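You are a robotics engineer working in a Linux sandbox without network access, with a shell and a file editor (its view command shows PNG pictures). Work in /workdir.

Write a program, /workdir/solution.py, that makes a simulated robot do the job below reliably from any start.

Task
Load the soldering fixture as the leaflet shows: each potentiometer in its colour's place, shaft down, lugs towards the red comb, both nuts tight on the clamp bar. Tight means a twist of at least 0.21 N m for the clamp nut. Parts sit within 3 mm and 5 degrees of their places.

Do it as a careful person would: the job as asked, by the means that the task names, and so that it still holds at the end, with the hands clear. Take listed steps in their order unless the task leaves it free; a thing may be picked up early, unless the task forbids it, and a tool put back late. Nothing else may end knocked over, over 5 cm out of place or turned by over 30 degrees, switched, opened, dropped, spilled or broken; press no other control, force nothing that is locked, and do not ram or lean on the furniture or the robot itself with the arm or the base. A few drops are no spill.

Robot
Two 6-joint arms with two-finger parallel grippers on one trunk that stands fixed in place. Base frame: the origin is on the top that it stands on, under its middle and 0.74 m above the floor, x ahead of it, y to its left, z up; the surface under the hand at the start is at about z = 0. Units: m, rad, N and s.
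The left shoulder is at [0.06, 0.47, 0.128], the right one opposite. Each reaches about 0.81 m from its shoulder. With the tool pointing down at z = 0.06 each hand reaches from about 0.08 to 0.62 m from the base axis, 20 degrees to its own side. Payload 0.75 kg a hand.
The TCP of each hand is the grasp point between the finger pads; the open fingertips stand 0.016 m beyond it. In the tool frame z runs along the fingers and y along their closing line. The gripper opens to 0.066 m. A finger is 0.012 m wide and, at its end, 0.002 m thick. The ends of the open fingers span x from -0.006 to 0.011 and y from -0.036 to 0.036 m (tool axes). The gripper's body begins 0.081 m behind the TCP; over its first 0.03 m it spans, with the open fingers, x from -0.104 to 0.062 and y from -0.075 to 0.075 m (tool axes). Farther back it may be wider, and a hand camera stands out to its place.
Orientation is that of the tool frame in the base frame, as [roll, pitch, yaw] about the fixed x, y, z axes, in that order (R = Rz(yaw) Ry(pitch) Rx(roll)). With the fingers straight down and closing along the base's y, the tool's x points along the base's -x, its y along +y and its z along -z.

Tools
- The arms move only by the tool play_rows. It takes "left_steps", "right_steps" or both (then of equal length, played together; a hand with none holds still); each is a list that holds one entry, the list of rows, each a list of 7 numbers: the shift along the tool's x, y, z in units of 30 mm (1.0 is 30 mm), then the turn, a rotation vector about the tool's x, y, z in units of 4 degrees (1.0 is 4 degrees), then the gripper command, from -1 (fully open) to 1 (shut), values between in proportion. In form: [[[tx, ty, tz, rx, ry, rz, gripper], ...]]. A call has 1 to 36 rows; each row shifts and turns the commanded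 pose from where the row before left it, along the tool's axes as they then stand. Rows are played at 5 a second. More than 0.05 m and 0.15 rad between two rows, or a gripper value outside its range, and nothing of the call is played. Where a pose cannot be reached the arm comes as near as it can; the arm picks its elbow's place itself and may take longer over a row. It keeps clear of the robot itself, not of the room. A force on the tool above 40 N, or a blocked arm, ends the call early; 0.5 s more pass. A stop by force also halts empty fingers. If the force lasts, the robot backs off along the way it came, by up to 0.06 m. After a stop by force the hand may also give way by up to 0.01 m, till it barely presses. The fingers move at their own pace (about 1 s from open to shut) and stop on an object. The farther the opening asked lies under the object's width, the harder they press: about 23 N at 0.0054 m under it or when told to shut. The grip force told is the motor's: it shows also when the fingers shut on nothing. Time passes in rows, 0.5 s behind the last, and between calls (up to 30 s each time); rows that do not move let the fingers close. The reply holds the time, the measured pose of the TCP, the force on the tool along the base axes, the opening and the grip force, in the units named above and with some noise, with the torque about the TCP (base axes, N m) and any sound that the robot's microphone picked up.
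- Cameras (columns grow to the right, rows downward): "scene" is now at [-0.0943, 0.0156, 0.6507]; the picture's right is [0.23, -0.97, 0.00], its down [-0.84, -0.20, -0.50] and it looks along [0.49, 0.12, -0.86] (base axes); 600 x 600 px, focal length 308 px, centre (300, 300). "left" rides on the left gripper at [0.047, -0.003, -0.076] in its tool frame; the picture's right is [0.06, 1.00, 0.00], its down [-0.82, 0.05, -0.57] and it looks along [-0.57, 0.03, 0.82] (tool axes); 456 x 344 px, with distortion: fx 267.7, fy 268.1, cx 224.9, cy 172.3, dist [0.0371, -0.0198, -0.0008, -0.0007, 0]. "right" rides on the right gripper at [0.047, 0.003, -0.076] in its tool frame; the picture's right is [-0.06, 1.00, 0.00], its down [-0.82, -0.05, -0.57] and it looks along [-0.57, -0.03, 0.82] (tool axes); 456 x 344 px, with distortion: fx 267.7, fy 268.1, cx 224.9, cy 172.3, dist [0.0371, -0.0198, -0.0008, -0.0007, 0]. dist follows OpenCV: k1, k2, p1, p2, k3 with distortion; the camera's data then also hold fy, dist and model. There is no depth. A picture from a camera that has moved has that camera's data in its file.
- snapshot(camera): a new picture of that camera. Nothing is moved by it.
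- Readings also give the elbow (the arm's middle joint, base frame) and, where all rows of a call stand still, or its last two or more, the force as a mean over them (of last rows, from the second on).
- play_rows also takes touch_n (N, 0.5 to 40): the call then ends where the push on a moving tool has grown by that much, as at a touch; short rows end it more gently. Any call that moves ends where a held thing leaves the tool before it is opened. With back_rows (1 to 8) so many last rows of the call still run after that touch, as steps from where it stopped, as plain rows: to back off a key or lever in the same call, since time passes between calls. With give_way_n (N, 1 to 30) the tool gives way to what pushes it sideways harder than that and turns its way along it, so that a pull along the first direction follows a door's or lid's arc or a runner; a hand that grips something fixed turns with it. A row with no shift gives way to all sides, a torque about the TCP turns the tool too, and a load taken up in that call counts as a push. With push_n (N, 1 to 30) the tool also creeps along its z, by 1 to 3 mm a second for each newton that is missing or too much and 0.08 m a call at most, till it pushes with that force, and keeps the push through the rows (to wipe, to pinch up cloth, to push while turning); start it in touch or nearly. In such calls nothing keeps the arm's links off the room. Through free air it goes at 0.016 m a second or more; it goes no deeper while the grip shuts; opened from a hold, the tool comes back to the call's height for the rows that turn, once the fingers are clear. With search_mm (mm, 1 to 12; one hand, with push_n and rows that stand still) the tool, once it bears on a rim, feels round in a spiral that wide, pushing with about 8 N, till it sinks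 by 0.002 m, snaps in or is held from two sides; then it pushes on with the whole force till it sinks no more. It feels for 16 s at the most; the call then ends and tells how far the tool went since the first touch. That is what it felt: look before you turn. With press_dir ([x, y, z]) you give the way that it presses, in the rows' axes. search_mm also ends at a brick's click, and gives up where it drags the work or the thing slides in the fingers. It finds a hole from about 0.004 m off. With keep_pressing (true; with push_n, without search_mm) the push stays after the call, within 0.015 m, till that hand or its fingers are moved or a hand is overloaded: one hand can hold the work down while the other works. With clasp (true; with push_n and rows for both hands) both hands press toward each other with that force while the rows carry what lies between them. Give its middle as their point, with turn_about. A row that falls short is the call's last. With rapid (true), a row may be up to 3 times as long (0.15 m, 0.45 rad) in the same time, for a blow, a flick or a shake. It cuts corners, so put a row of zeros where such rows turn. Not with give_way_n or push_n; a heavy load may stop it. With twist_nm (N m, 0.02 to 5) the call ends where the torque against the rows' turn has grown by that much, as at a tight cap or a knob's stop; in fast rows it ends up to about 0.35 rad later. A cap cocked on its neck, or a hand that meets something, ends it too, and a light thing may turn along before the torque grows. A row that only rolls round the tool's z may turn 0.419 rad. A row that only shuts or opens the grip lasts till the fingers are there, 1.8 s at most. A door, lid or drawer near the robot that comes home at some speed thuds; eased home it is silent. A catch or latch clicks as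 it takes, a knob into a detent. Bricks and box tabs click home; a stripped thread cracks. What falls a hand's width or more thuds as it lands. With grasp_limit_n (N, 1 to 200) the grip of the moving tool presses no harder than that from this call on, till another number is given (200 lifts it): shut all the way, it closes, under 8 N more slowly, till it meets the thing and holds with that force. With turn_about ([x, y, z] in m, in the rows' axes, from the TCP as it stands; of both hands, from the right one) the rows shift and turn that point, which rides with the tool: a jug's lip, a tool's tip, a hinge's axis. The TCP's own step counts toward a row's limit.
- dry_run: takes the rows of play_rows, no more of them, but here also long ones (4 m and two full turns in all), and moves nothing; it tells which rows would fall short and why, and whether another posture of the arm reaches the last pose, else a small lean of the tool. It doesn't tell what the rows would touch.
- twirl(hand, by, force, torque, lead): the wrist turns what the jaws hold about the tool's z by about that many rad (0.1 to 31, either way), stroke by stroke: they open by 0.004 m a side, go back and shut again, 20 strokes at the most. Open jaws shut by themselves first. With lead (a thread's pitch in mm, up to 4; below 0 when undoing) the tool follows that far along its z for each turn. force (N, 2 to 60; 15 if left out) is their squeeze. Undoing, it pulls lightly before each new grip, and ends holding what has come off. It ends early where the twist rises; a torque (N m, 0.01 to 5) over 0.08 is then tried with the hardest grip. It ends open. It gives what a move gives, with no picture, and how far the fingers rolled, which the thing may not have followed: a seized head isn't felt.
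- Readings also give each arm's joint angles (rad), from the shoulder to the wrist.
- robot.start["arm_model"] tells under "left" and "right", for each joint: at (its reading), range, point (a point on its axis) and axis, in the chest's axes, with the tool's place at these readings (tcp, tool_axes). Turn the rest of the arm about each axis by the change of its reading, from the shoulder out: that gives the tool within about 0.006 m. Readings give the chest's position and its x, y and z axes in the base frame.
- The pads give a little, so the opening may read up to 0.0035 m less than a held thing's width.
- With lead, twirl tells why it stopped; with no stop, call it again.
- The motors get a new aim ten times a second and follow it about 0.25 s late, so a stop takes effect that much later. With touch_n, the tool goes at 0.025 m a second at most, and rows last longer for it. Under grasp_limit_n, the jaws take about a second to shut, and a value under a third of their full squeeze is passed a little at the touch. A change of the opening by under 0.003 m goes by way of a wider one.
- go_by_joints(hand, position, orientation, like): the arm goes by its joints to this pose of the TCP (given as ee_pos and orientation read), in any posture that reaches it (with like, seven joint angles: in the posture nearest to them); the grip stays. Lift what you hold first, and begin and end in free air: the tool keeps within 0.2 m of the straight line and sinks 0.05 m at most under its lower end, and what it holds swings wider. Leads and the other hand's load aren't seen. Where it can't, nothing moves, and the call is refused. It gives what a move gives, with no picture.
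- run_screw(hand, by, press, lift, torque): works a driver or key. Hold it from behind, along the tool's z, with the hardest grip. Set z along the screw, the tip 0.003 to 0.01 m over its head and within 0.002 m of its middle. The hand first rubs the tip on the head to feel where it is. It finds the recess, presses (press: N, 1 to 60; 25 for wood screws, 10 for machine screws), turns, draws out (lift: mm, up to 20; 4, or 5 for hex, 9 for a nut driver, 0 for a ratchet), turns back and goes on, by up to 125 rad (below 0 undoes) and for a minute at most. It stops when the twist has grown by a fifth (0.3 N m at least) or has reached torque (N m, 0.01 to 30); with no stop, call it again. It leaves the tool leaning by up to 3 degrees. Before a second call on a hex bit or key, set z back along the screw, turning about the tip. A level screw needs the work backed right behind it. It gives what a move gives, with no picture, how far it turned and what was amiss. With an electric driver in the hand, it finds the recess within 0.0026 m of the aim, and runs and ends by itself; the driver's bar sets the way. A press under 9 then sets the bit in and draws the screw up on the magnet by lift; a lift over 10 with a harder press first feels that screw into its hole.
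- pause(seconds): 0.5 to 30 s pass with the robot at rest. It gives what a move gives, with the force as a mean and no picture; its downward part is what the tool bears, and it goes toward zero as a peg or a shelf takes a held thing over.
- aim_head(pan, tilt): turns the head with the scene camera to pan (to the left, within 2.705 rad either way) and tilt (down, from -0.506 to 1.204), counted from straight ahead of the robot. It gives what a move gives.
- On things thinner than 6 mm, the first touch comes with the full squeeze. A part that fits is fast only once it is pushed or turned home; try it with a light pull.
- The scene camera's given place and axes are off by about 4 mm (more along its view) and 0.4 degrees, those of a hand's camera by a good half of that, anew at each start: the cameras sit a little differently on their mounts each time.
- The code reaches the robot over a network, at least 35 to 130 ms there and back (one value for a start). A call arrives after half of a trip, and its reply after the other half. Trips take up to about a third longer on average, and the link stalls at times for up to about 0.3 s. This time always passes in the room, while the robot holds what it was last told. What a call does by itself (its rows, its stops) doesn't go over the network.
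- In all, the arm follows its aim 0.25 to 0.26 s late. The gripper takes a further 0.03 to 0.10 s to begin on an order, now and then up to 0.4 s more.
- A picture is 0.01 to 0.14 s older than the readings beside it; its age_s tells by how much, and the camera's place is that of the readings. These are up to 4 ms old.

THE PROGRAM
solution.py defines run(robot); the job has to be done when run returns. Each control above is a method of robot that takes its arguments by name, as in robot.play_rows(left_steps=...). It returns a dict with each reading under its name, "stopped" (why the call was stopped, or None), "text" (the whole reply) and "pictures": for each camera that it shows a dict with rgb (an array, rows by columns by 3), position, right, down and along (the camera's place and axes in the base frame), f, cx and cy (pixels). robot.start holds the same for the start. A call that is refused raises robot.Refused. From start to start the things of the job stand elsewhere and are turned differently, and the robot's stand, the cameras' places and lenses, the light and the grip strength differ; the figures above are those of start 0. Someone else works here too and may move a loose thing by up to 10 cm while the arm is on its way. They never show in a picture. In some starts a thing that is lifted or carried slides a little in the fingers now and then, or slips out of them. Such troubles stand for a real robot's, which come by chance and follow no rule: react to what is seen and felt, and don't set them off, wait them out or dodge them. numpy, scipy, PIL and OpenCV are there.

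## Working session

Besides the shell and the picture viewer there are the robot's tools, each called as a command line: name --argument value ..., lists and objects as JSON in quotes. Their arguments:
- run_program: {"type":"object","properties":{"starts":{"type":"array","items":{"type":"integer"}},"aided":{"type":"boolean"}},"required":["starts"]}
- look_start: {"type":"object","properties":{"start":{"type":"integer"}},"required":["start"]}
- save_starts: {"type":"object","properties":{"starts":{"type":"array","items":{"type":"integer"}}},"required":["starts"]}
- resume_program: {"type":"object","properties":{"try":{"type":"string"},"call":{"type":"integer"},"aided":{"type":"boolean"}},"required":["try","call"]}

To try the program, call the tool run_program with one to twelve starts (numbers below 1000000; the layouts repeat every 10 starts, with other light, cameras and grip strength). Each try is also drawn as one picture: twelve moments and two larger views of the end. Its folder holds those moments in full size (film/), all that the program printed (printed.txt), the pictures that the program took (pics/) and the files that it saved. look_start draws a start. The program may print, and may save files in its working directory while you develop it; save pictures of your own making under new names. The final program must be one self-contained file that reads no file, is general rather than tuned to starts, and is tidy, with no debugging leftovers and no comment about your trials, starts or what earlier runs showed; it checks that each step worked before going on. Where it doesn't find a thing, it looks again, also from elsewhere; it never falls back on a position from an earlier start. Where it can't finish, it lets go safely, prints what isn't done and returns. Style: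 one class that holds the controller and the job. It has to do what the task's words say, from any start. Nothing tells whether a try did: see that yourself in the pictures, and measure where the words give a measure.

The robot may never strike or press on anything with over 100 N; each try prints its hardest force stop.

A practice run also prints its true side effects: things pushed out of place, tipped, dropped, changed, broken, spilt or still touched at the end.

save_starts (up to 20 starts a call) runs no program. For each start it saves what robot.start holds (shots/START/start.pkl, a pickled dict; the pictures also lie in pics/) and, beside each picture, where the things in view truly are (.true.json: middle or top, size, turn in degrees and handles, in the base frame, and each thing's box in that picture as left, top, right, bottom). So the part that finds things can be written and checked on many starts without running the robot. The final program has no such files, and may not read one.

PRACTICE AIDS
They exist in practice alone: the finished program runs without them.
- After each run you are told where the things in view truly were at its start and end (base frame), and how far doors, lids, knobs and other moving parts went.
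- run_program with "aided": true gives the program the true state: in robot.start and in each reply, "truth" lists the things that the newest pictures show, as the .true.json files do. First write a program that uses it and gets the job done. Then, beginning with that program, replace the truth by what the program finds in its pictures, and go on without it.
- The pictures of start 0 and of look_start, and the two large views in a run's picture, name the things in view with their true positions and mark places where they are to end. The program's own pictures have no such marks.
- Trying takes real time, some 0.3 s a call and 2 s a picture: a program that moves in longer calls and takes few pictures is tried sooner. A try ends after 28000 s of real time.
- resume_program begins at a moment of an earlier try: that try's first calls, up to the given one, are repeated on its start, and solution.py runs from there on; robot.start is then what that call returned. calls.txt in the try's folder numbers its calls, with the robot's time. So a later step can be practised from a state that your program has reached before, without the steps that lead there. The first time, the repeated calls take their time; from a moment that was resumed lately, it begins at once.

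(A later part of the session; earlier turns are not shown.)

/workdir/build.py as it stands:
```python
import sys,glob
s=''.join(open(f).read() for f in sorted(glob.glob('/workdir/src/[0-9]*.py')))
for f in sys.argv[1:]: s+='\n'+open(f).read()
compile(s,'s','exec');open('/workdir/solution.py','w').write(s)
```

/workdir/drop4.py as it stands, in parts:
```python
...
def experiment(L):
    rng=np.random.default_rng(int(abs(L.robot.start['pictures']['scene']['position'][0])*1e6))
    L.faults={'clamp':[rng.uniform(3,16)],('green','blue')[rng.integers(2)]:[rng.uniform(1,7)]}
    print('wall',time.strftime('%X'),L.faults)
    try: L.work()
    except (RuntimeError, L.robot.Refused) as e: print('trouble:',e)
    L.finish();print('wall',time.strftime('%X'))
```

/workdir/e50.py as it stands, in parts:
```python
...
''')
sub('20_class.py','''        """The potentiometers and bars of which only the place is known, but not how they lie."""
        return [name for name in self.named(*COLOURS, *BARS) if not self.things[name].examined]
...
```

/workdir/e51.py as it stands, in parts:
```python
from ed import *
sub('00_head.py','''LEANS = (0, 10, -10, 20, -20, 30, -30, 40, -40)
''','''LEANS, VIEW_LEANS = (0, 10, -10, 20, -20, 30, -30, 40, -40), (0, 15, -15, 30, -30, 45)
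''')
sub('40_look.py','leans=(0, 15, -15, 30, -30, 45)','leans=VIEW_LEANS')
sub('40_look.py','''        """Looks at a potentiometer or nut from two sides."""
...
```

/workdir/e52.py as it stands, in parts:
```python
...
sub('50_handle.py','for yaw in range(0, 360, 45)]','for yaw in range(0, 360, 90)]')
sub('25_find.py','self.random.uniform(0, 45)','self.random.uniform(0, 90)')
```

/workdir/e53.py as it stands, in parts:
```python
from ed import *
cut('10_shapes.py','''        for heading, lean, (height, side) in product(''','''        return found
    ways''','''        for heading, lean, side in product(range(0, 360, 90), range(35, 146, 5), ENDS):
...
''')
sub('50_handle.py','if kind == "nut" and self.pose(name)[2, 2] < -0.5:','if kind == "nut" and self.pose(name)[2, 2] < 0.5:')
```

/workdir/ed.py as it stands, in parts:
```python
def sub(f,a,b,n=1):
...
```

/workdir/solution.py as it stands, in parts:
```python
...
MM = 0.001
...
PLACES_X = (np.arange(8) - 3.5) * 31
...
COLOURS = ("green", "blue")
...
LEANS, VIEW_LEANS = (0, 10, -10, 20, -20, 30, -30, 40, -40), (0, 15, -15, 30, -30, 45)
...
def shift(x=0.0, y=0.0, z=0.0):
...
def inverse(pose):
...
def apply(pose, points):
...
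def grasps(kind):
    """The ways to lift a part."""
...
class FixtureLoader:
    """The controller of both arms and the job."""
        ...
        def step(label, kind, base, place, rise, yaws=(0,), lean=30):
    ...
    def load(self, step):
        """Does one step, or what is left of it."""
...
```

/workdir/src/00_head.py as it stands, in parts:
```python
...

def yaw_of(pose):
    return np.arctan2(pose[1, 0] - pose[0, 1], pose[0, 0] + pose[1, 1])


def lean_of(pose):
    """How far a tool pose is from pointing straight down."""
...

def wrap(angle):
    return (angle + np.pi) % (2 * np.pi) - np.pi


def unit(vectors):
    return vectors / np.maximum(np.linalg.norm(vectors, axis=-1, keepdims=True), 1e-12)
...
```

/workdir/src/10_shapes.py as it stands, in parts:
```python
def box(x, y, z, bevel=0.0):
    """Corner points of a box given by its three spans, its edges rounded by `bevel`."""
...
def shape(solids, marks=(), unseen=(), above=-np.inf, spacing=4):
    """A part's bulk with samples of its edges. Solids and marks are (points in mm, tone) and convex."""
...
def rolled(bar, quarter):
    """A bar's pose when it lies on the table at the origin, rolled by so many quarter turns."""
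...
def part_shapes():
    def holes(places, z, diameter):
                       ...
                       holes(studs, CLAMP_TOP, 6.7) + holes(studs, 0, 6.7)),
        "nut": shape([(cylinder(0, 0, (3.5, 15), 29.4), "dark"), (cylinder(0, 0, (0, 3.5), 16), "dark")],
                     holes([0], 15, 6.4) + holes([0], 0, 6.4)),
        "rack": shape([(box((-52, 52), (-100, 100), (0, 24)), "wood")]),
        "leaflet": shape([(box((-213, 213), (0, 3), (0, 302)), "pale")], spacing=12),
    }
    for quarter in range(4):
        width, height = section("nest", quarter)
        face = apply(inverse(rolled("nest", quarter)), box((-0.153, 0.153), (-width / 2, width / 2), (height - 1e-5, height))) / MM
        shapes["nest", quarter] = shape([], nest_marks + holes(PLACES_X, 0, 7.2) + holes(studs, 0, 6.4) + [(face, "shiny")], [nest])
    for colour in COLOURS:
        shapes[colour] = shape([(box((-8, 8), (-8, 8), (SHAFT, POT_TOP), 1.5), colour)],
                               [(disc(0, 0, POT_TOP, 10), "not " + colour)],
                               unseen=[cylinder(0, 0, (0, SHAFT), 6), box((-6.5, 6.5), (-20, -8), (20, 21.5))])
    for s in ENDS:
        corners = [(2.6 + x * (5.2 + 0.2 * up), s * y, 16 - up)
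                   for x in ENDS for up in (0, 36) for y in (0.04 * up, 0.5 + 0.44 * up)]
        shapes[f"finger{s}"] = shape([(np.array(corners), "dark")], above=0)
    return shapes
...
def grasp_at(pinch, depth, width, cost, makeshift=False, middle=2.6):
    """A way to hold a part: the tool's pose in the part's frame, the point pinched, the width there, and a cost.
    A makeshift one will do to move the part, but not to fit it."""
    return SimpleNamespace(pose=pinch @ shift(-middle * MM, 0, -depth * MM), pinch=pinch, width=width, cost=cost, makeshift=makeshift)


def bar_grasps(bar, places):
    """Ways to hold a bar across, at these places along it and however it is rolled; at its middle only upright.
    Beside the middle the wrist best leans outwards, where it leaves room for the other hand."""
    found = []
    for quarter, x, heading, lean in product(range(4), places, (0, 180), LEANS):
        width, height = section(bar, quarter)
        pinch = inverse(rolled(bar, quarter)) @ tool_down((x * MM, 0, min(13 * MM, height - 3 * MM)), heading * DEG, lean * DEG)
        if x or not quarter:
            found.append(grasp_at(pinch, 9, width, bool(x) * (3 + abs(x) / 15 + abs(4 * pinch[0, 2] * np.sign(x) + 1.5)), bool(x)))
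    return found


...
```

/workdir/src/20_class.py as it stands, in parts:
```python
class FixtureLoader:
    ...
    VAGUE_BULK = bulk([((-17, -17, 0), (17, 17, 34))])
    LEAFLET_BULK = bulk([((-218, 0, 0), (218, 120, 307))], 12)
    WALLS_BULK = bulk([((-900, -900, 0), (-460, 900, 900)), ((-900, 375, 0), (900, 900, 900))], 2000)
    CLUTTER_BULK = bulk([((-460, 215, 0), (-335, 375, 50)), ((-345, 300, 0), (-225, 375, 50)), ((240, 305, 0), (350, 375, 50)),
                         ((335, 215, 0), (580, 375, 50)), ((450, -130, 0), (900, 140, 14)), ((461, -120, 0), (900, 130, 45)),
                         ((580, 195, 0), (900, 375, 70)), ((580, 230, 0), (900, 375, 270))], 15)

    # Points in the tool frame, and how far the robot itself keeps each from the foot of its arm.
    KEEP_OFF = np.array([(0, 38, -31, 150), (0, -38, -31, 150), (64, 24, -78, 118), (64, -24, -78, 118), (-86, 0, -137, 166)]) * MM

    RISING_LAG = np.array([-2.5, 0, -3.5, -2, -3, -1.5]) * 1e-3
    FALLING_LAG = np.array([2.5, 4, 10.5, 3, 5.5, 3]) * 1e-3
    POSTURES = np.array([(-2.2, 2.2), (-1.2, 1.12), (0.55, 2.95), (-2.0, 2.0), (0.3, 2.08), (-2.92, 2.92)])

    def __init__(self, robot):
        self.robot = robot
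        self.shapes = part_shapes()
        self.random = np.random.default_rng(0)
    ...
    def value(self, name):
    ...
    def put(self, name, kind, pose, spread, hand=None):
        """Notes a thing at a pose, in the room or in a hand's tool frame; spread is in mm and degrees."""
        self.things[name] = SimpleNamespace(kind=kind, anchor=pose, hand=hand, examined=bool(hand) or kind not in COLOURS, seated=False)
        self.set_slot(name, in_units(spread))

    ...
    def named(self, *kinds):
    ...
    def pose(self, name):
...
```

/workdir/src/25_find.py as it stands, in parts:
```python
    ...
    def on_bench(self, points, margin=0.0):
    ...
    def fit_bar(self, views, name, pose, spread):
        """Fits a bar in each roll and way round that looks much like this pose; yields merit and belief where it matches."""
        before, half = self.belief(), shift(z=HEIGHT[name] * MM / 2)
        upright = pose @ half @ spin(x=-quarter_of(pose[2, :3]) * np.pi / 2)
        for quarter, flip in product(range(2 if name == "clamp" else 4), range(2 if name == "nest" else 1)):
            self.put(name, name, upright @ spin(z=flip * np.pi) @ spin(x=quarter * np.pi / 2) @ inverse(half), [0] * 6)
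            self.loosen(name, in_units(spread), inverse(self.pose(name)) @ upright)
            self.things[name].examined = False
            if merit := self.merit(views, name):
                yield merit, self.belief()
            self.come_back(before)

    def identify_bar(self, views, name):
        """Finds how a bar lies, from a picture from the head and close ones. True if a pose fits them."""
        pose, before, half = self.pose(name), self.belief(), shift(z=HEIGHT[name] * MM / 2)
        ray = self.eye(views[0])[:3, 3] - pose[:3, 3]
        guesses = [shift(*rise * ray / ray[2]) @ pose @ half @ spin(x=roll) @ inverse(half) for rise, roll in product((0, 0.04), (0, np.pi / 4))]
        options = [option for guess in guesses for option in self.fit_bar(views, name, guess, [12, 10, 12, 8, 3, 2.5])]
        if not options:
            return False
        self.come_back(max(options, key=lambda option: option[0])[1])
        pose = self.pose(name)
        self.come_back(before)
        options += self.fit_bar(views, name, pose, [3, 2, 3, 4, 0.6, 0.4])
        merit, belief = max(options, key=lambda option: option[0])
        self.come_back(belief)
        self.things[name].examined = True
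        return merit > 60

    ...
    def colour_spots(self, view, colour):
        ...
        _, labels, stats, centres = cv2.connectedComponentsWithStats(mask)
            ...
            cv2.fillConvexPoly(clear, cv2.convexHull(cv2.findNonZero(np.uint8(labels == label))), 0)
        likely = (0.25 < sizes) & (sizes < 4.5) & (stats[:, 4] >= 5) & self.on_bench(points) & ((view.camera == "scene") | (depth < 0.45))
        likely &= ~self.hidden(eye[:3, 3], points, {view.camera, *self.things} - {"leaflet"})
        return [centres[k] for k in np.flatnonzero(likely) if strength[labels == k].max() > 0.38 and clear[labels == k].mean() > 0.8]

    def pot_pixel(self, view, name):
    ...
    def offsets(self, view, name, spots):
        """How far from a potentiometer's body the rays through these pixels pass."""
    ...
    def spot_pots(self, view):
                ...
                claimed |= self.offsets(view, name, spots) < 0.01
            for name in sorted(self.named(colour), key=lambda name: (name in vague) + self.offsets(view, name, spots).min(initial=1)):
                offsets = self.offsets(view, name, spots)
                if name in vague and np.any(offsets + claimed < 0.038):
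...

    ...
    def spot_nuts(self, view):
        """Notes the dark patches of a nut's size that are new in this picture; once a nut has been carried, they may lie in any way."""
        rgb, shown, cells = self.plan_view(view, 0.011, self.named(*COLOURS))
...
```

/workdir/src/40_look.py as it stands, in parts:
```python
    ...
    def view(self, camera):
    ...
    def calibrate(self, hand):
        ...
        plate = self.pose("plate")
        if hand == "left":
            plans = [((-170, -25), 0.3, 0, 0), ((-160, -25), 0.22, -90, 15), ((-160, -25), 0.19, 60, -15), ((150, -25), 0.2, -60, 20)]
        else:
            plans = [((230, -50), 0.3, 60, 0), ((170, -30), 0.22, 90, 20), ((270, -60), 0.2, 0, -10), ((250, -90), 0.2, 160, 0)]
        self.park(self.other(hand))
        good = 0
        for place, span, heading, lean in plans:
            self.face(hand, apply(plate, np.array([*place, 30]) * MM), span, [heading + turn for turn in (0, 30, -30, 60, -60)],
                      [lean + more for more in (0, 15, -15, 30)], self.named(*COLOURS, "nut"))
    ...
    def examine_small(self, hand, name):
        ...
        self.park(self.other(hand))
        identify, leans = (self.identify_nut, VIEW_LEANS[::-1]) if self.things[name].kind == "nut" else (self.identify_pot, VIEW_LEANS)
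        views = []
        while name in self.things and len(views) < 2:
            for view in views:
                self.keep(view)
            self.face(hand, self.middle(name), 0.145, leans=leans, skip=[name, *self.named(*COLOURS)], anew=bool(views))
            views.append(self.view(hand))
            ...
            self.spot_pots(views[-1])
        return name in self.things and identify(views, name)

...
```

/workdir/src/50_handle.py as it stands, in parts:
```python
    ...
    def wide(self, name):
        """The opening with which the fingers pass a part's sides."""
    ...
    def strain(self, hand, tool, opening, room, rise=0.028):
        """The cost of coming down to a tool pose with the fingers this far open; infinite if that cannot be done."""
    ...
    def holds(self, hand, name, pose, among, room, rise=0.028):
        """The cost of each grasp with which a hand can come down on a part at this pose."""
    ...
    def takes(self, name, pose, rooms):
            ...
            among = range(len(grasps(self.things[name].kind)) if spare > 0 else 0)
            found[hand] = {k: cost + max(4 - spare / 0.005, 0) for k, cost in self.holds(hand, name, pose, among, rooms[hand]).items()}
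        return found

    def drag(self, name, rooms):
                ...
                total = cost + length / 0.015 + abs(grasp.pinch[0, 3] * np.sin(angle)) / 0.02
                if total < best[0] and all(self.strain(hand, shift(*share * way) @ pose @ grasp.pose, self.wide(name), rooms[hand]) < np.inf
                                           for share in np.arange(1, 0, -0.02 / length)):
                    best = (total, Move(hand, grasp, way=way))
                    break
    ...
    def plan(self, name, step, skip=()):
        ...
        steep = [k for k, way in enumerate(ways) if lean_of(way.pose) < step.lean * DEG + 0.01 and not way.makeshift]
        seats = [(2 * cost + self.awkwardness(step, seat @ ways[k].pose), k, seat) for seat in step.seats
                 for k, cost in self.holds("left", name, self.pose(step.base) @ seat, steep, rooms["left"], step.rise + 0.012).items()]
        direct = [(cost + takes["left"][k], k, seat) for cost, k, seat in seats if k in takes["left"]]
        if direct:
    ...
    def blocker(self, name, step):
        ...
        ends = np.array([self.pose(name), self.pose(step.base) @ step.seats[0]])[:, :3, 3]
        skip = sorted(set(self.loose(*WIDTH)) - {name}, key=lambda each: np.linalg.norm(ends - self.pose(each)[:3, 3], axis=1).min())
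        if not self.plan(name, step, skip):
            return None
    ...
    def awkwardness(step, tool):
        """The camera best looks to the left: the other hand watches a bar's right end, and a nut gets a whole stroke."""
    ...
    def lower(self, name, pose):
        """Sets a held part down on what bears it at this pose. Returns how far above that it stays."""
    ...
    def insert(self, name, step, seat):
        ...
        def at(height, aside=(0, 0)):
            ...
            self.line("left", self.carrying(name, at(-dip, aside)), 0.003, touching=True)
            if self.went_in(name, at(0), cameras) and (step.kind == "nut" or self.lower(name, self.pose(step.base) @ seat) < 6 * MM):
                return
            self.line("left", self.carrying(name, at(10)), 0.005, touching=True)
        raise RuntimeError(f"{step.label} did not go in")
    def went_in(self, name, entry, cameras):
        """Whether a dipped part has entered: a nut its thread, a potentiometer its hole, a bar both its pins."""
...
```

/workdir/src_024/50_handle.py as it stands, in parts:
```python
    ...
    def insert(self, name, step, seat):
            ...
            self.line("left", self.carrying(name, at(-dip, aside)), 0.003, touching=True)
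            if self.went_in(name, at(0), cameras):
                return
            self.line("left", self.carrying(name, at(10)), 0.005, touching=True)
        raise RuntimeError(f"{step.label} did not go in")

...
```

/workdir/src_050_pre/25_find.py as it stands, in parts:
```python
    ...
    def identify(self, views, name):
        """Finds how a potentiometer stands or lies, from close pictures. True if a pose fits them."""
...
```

```bash
cd /workdir && cp solution.py before_tidy.py && cat > e54.py <<'EOF'
from ed import *
f='10_shapes.py'
sub(f,'''        face = apply(inverse(rolled("nest", quarter)), box((-0.153, 0.153), (-width / 2, width / 2), (height - 1e-5, height))) / MM
        shapes["nest", quarter] = shape([], nest_marks + holes(PLACES_X, 0, 7.2) + holes(studs, 0, 6.4) + [(face, "shiny")], [nest])
''','''        face = box((-0.153, 0.153), (-width / 2, width / 2), (height - 1e-5, height))
        marks = holes(PLACES_X, 0, 7.2) + holes(studs, 0, 6.4) + [(apply(inverse(rolled("nest", quarter)), face) / MM, "shiny")]
        shapes["nest", quarter] = shape([], nest_marks + marks, [nest])
''')
sub(f,'''    return SimpleNamespace(pose=pinch @ shift(-middle * MM, 0, -depth * MM), pinch=pinch, width=width, cost=cost, makeshift=makeshift)
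''','''    return SimpleNamespace(pose=pinch @ shift(-middle * MM, 0, -depth * MM), pinch=pinch, width=width, cost=cost,
                           makeshift=makeshift)
''')
sub(f,'''            found.append(grasp_at(pinch, 9, width, bool(x) * (3 + abs(x) / 15 + abs(4 * pinch[0, 2] * np.sign(x) + 1.5)), bool(x)))
''','''            cost = 3 + abs(x) / 15 + abs(4 * pinch[0, 2] * np.sign(x) + 1.5) if x else 0
            found.append(grasp_at(pinch, 9, width, cost, bool(x)))
''')
s=open('src/'+f).read();open('src/'+f,'w').write(s.rstrip('\n')+'\n\n')
f='20_class.py'
sub(f,'''(64, 24, -78, 118), (64, -24, -78, 118), (-86''','''(64, 24, -78, 118), (64, -24, -78, 118),
                         (-86''')
sub(f,'''        self.things[name] = SimpleNamespace(kind=kind, anchor=pose, hand=hand, examined=bool(hand) or kind not in COLOURS, seated=False)
''','''        self.things[name] = SimpleNamespace(kind=kind, anchor=pose, hand=hand, seated=False,
                                            examined=bool(hand) or kind not in COLOURS)
''')
f='25_find.py'
sub(f,'''@ inverse(half) for rise, roll in''','''@ inverse(half)
                   for rise, roll in''')
sub(f,''' & self.on_bench(points) & ((view.camera == "scene") | (depth < 0.45))
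        likely &= ~''',''' & self.on_bench(points)
        likely &= (view.camera == "scene") | (depth < 0.45)
        likely &= ~''')
sub(f,'''np.flatnonzero(likely) if strength''','''np.flatnonzero(likely)
                if strength''')
sub(f,'''            for name in sorted(self.named(colour), key=lambda name: (name in vague) + self.offsets(view, name, spots).min(initial=1)):
''','''            order = {name: (name in vague) + self.offsets(view, name, spots).min(initial=1) for name in self.named(colour)}
            for name in sorted(order, key=order.get):
''')
sub(f,'''"""Notes the dark patches of a nut's size that are new in this picture; once a nut has been carried, they may lie in any way."""''','''"""Notes the new dark patches of a nut's size in a picture. Once a nut has been carried, it may lie in any way."""''')
f='40_look.py'
sub(f,'''        if hand == "left":
            plans = [((-170, -25), 0.3, 0, 0), ((-160, -25), 0.22, -90, 15), ((-160, -25), 0.19, 60, -15), ((150, -25), 0.2, -60, 20)]
        else:
            plans = [((230, -50), 0.3, 60, 0), ((170, -30), 0.22, 90, 20), ((270, -60), 0.2, 0, -10), ((250, -90), 0.2, 160, 0)]
''','''        if hand == "left":
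            plans = [(-170, -25, 0.3, 0, 0), (-160, -25, 0.22, -90, 15), (-160, -25, 0.19, 60, -15), (150, -25, 0.2, -60, 20)]
        else:
            plans = [(230, -50, 0.3, 60, 0), (170, -30, 0.22, 90, 20), (270, -60, 0.2, 0, -10), (250, -90, 0.2, 160, 0)]
''')
sub(f,'for place, span, heading, lean in plans','for x, y, span, heading, lean in plans')
sub(f,'np.array([*place, 30]) * MM','np.array([x, y, 30]) * MM')
sub(f,'''        identify, leans = (self.identify_nut, VIEW_LEANS[::-1]) if self.things[name].kind == "nut" else (self.identify_pot, VIEW_LEANS)
        views = []
''','''        nut, views = self.things[name].kind == "nut", []
''')
sub(f,'''0.145, leans=leans, skip=[name, *self.named(*COLOURS)], anew''','''0.145, leans=VIEW_LEANS[::-1] if nut else VIEW_LEANS,
                      skip=[name, *self.named(*COLOURS)], anew''')
sub(f,'''and identify(views, name)''','''and (self.identify_nut if nut else self.identify_pot)(views, name)''')
f='50_handle.py'
sub(f,'''max(4 - spare / 0.005, 0) for k, cost''','''max(4 - spare / 0.005, 0)
                           for k, cost''')
sub(f,'''                if total < best[0] and all(self.strain(hand, shift(*share * way) @ pose @ grasp.pose, self.wide(name), rooms[hand]) < np.inf
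                                           for share in np.arange(1, 0, -0.02 / length)):
''','''                tools = (shift(*share * way) @ pose @ grasp.pose for share in np.arange(1, 0, -0.02 / length))
                if total < best[0] and all(self.strain(hand, tool, self.wide(name), rooms[hand]) < np.inf for tool in tools):
''')
sub(f,'''        seats = [(2 * cost + self.awkwardness(step, seat @ ways[k].pose), k, seat) for seat in step.seats
                 for k, cost in self.holds("left", name, self.pose(step.base) @ seat, steep, rooms["left"], step.rise + 0.012).items()]
''','''        base, rise = self.pose(step.base), step.rise + 0.012
        seats = [(2 * cost + self.awkwardness(step, seat @ ways[k].pose), k, seat) for seat in step.seats
                 for k, cost in self.holds("left", name, base @ seat, steep, rooms["left"], rise).items()]
''')
sub(f,'''- {name}, key=lambda each: np''','''- {name},
                      key=lambda each: np''')
sub(f,'''            if self.went_in(name, at(0), cameras) and (step.kind == "nut" or self.lower(name, self.pose(step.base) @ seat) < 6 * MM):
                return
''','''            if self.went_in(name, at(0), cameras):
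                if step.kind == "nut" or self.lower(name, self.pose(step.base) @ seat) < 6 * MM:
                    return
''')
EOF
python e54.py && python build.py && awk 'length($0)>130 {print FNR": "length($0)}' solution.py; grep -n -B3 "^class " solution.py; python - <<'EOF'
import ast,builtins,re
s=open('/workdir/solution.py').read();t=ast.parse(s)
defs=set();uses=set();attrs=set()
for n in ast.walk(t):
    if isinstance(n,ast.Name): (uses if isinstance(n.ctx,ast.Load) else defs).add(n.id)
    elif isinstance(n,(ast.FunctionDef,ast.ClassDef)): defs.add(n.name)
    elif isinstance(n,ast.arg): defs.add(n.arg)
    elif isinstance(n,ast.alias): defs.add(n.asname or n.name)
    elif isinstance(n,ast.Attribute) and isinstance(n.ctx,ast.Load): attrs.add(n.attr)
    elif isinstance(n,ast.ExceptHandler) and n.name: defs.add(n.name)
print('undefined',uses-defs-set(dir(builtins)));print('unused',defs-uses-attrs)
cls=[n for n in t.body if isinstance(n,ast.ClassDef)][0]
members={n.name for n in cls.body if isinstance(n,ast.FunctionDef)}|{x.id for n in cls.body if isinstance(n,ast.Assign) for x in ast.walk(n) if isinstance(x,ast.Name)}
stored={n.attr for n in ast.walk(cls) if isinstance(n,ast.Attribute) and isinstance(n.ctx,ast.Store)}
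print('missing self.',{n.attr for n in ast.walk(cls) if isinstance(n,ast.Attribute) and isinstance(n.value,ast.Name) and n.value.id=='self'}-members-stored, 'stored never read',stored-attrs)
EOF
cat ff4.py | head -30
```

```text
355-    return min(least_distance(points[:, None], body.boxes).min(initial=limit),
356-               least_distance(own, others.boxes[near, None]).min(initial=limit))
357-
358:class FixtureLoader:
undefined set()
unused {'__init__', 'yaw_of', 'wrap', '_', 'run'}
missing self. set() stored never read set()
exec(open('/workdir/ff.py').read().split("if __name__")[0])
KIND={'nest bar':'nest','clamp bar':'clamp','lead comb':'comb','green potentiometer':'green','blue potentiometer':'blue','clamp nut':'nut','potentiometer rack':'rack'}
for i,(n,get) in enumerate(starts()):
    if i%2!=int(sys.argv[1]): continue
    start=get();L=FixtureLoader(SimpleNamespace(start=start));L.note(start);v=L.make_view('scene',start['pictures']['scene']);L.random=np.random.default_rng(n)
    s,p=L.best_pattern(v,'plate',0.0096,[]);out=[]
    if not L.find_block(v,'plate'): print(n,'NO PLATE',s);continue
    sh=L.share(L.edges);f=L.pose('plate');d=np.linalg.norm((f-p)[:2,3])*1e3
    if d>3 or sh<.9 or s<.55: out.append(f'plate score {s:.2f} moved {d:.0f} share {sh:.2f}')
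    L.put("plate", "plate", L.pose("plate"), [0] * 6);L.find_leaflet(v);L.find_block(v,'rack');L.view=lambda c:v;L.survey()
    T=frame((*PL[n%10],0),(0,0,-np.pi/2))@inverse(L.pose('plate'));left=set(L.named(*WIDTH,'rack'))
    for t in truth(n):
        if k:=KIND.get(t['name']):
            c=[(np.linalg.norm((apply(T@L.pose(m),(0,0,0))-t['centre'])[:2])*1e3,m) for m in left if L.things[m].kind==k]
            e,m=min(c,default=(999,0))
            if e>40: out.append(f"miss {k}{np.round(t['centre'][:2],2)}"+(' (covered)' if L.hidden(L.eye(v)[:3,3],np.array([t['centre']]),list(L.things))[0] else ''));continue
            left.remove(m)
            if k not in COLOURS:
                dy=wrap(yaw_of(T@L.pose(m))-t['yaw']*DEG)/DEG;dy=dy if k=='nest' else 0 if k=='nut' else (dy+90)%180-90
                if e>7 or abs(dy)>2.5: out.append(f'OFF {k} {e:.0f} {dy:.0f}')
    out+=[f"FALSE {m}{(T@L.pose(m))[:2,3]}" for m in left]
    out=[o for o in out if 'covered' not in o]
    if out: print(n,'; '.join(out),flush=True)
```

```bash
cd /workdir && python - <<'EOF'
from ed import *
sub('00_head.py','''def yaw_of(pose):
    return np.arctan2(pose[1, 0] - pose[0, 1], pose[0, 0] + pose[1, 1])


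''','')
sub('00_head.py','''def wrap(angle):
    return (angle + np.pi) % (2 * np.pi) - np.pi


''','')
s=open('src/10_shapes.py').read();open('src/10_shapes.py','w').write(s.rstrip('\n')+'\n\n\n')
open('cpl.py','a').write('''
def yaw_of(pose): return np.arctan2(pose[1, 0] - pose[0, 1], pose[0, 0] + pose[1, 1])
def wrap(angle): return (angle + np.pi) % (2 * np.pi) - np.pi
_ol=FixtureLoader.outlines
def _outlines(self,views,names): self.edges=_ol(self,views,names);return self.edges
FixtureLoader.outlines=_outlines
''')
EOF
head -5 ff.py | cut -c1-200; python build.py; python - <<'EOF'
import re
s=open('/workdir/solution.py').read()
print([s[m.end():m.end()+25] for m in re.finditer(r'[^\n]\n\n?(?=def |class |@lru)',s)], len(re.findall(r'\n\n\n\n',s)), len(re.findall(r'\n\n\n +\S',s)), len(re.findall(r' \n',s)))
EOF
(OMP_NUM_THREADS=1 timeout 560 python ff4.py 0 > a0.txt 2>&1 & OMP_NUM_THREADS=1 timeout 560 python ff4.py 1 > a1.txt 2>&1; wait); cat a0.txt a1.txt | cut -c1-200
```

```text
"""Offline test of the first look on saved starts and logged runs."""
exec(open('/workdir/sn.py').read())
import json
def starts():
    for d in sorted(glob.glob('/workdir/shots/*'),key=lambda d:int(d.split('/')[-1])):
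['def gripper_bulk(opening)', 'def grasps(kind):\n    """'] 0 0 0
Traceback (most recent call last):
  File "/workdir/ff4.py", line 8, in <module>
    sh=L.share(L.edges);f=L.pose('plate');d=np.linalg.norm((f-p)[:2,3])*1e3
               ^^^^^^^
AttributeError: 'FixtureLoader' object has no attribute 'edges'
Traceback (most recent call last):
  File "/workdir/ff4.py", line 8, in <module>
    sh=L.share(L.edges);f=L.pose('plate');d=np.linalg.norm((f-p)[:2,3])*1e3
               ^^^^^^^
AttributeError: 'FixtureLoader' object has no attribute 'edges'
```

```bash
cd /workdir && python - <<'EOF'
s=open('ff4.py').read()
s=s.replace("KIND={",'''def yaw_of(pose): return np.arctan2(pose[1, 0] - pose[0, 1], pose[0, 0] + pose[1, 1])
def wrap(angle): return (angle + np.pi) % (2 * np.pi) - np.pi
_ol=FixtureLoader.outlines
def _outlines(self,views,names): self.edges=_ol(self,views,names);return self.edges
FixtureLoader.outlines=_outlines
KIND={''',1)
open('ff4.py','w').write(s)
EOF
(OMP_NUM_THREADS=1 timeout 560 python ff4.py 0 > a0.txt 2>&1 & OMP_NUM_THREADS=1 timeout 560 python ff4.py 1 > a1.txt 2>&1; wait); cat a0.txt a1.txt | cut -c1-200
```

```text
0 FALSE rack[0.29 0.4 ]
2 FALSE rack[0.29 0.4 ]
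4 FALSE rack[0.28 0.45]
8 FALSE rack[0.29 0.4 ]
100 FALSE rack[0.29 0.4 ]
102 FALSE rack[0.29 0.4 ]
104 FALSE rack[0.28 0.45]
108 miss comb[ 0.34 -0.23]; FALSE rack[0.29 0.4 ]
110 FALSE rack[0.29 0.4 ]
112 FALSE rack[0.29 0.4 ]
114 FALSE rack[0.28 0.45]
118 FALSE rack[0.29 0.4 ]
120 FALSE rack[0.29 0.4 ]
122 FALSE rack[0.29 0.4 ]
124 FALSE rack[0.28 0.45]
128 FALSE rack[0.29 0.4 ]
130 FALSE rack[0.29 0.41]
132 FALSE rack[0.29 0.4 ]
134 FALSE rack[0.28 0.45]
138 FALSE rack[0.29 0.41]
141 FALSE rack[0.29 0.45]
149 FALSE rack[0.34 0.41]
157 FALSE rack[0.34 0.45]
167 FALSE rack[0.34 0.46]
177 FALSE rack[0.34 0.45]
187 FALSE rack[0.34 0.46]
10 FALSE rack[0.29 0.4 ]
12 FALSE rack[0.29 0.4 ]
14 FALSE rack[0.28 0.45]
17 FALSE rack[0.34 0.45]
20 FALSE rack[0.29 0.4 ]
22 FALSE rack[0.29 0.4 ]
24 FALSE rack[0.28 0.45]
28 FALSE rack[0.29 0.4 ]
30 FALSE rack[0.29 0.4 ]
32 FALSE rack[0.29 0.41]
34 FALSE rack[0.28 0.45]
38 FALSE rack[0.29 0.4 ]
40 FALSE rack[0.29 0.4 ]
42 miss comb[ 0.34 -0.26]; FALSE rack[0.29 0.41]
44 FALSE rack[0.28 0.45]
46 miss green[0.1  0.16]
48 FALSE rack[0.29 0.4 ]
50 FALSE rack[0.29 0.4 ]
52 OFF comb 16 0; FALSE rack[0.29 0.4 ]
54 FALSE rack[0.28 0.45]
58 FALSE rack[0.29 0.4 ]
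60 FALSE rack[0.29 0.41]
62 FALSE rack[0.29 0.41]
64 FALSE rack[0.28 0.45]
68 miss comb[ 0.34 -0.23]; FALSE rack[0.29 0.4 ]
70 FALSE rack[0.29 0.4 ]
1 FALSE rack[0.29 0.45]
3 FALSE rack[0.29 0.41]
7 FALSE rack[0.34 0.46]
9 FALSE rack[0.34 0.4 ]
101 FALSE rack[0.29 0.45]
103 FALSE rack[0.29 0.41]
105 miss nut[0.47 0.06]
107 FALSE rack[0.34 0.45]
109 FALSE rack[0.34 0.4 ]
111 FALSE rack[0.29 0.46]
113 FALSE rack[0.29 0.4 ]
117 FALSE rack[0.34 0.45]
119 FALSE rack[0.34 0.4 ]
121 FALSE rack[0.29 0.45]
123 FALSE rack[0.29 0.41]
127 FALSE rack[0.34 0.45]
129 FALSE rack[0.34 0.4 ]
131 FALSE rack[0.29 0.45]
133 FALSE rack[0.29 0.41]
137 FALSE rack[0.34 0.45]
139 FALSE rack[0.34 0.4 ]
147 FALSE rack[0.34 0.45]
151 FALSE rack[0.29 0.45]
161 FALSE rack[0.29 0.45]
11 FALSE rack[0.29 0.45]
13 FALSE rack[0.29 0.4 ]
19 FALSE rack[0.34 0.4 ]
21 FALSE rack[0.29 0.45]
23 FALSE rack[0.29 0.41]
27 FALSE rack[0.34 0.45]
29 FALSE rack[0.34 0.41]
31 FALSE rack[0.29 0.45]
33 FALSE rack[0.29 0.41]
35 miss blue[0.4  0.11]
37 FALSE rack[0.34 0.45]
39 FALSE rack[0.34 0.4 ]
41 FALSE rack[0.29 0.45]
43 FALSE rack[0.29 0.4 ]
47 FALSE rack[0.34 0.45]
49 FALSE rack[0.34 0.4 ]
51 FALSE rack[0.29 0.45]
53 FALSE rack[0.29 0.41]
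57 FALSE rack[0.34 0.45]
59 FALSE rack[0.34 0.4 ]
61 FALSE rack[0.29 0.45]
63 FALSE rack[0.29 0.4 ]
67 FALSE rack[0.34 0.45]
69 FALSE rack[0.34 0.41]
```

```bash
cd /workdir && cp -r src src_051 && sed "s/('green','blue')\[rng.integers(2)\]:\[rng.uniform(1,7)\]/'nut':[rng.uniform(1.5,7)]/" drop4.py > drop6.py && cat drop6.py && python build.py dev.py drop6.py && python - <<'EOF'
import importlib.util,pickle
from types import SimpleNamespace
sp=importlib.util.spec_from_file_location('s','/workdir/solution.py');m=importlib.util.module_from_spec(sp);sp.loader.exec_module(m)
start=pickle.load(open('/workdir/shots/100/start.pkl','rb'));L=m.FixtureLoader(SimpleNamespace(start=start));print(len(L.shapes['nest',1].at),len(m.grasps('nut')),len(m.grasps('nest')))
EOF
python nt4.py | cut -c1-120 | tail -3
```

```text
RESUME=None
def experiment(L):
    rng=np.random.default_rng(int(abs(L.robot.start['pictures']['scene']['position'][0])*1e6))
    L.faults={'clamp':[rng.uniform(3,16)],'nut':[rng.uniform(1.5,7)]}
    print('wall',time.strftime('%X'),L.faults)
    try: L.work()
    except (RuntimeError, L.robot.Refused) as e: print('trouble:',e)
    L.finish();print('wall',time.strftime('%X'))
3412 196 98
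048_start8 276 -13.8 196.8 15.1 -179.7 -6.7 -0.3 -> ('left', 145, '50.0 134.0 14.7 35.2 84.9 -35.2') 0.6
048_start8 276 50.0 134.0 14.7 35.2 84.9 -35.2 -> ('right', 40, '146.0 -94.0 0.0 0.0 0.0 180.0') 1.2
048_start8 276 146.0 -94.0 0.0 0.0 0.0 180.0 -> ('left', 0, 'seat') 0.6
```

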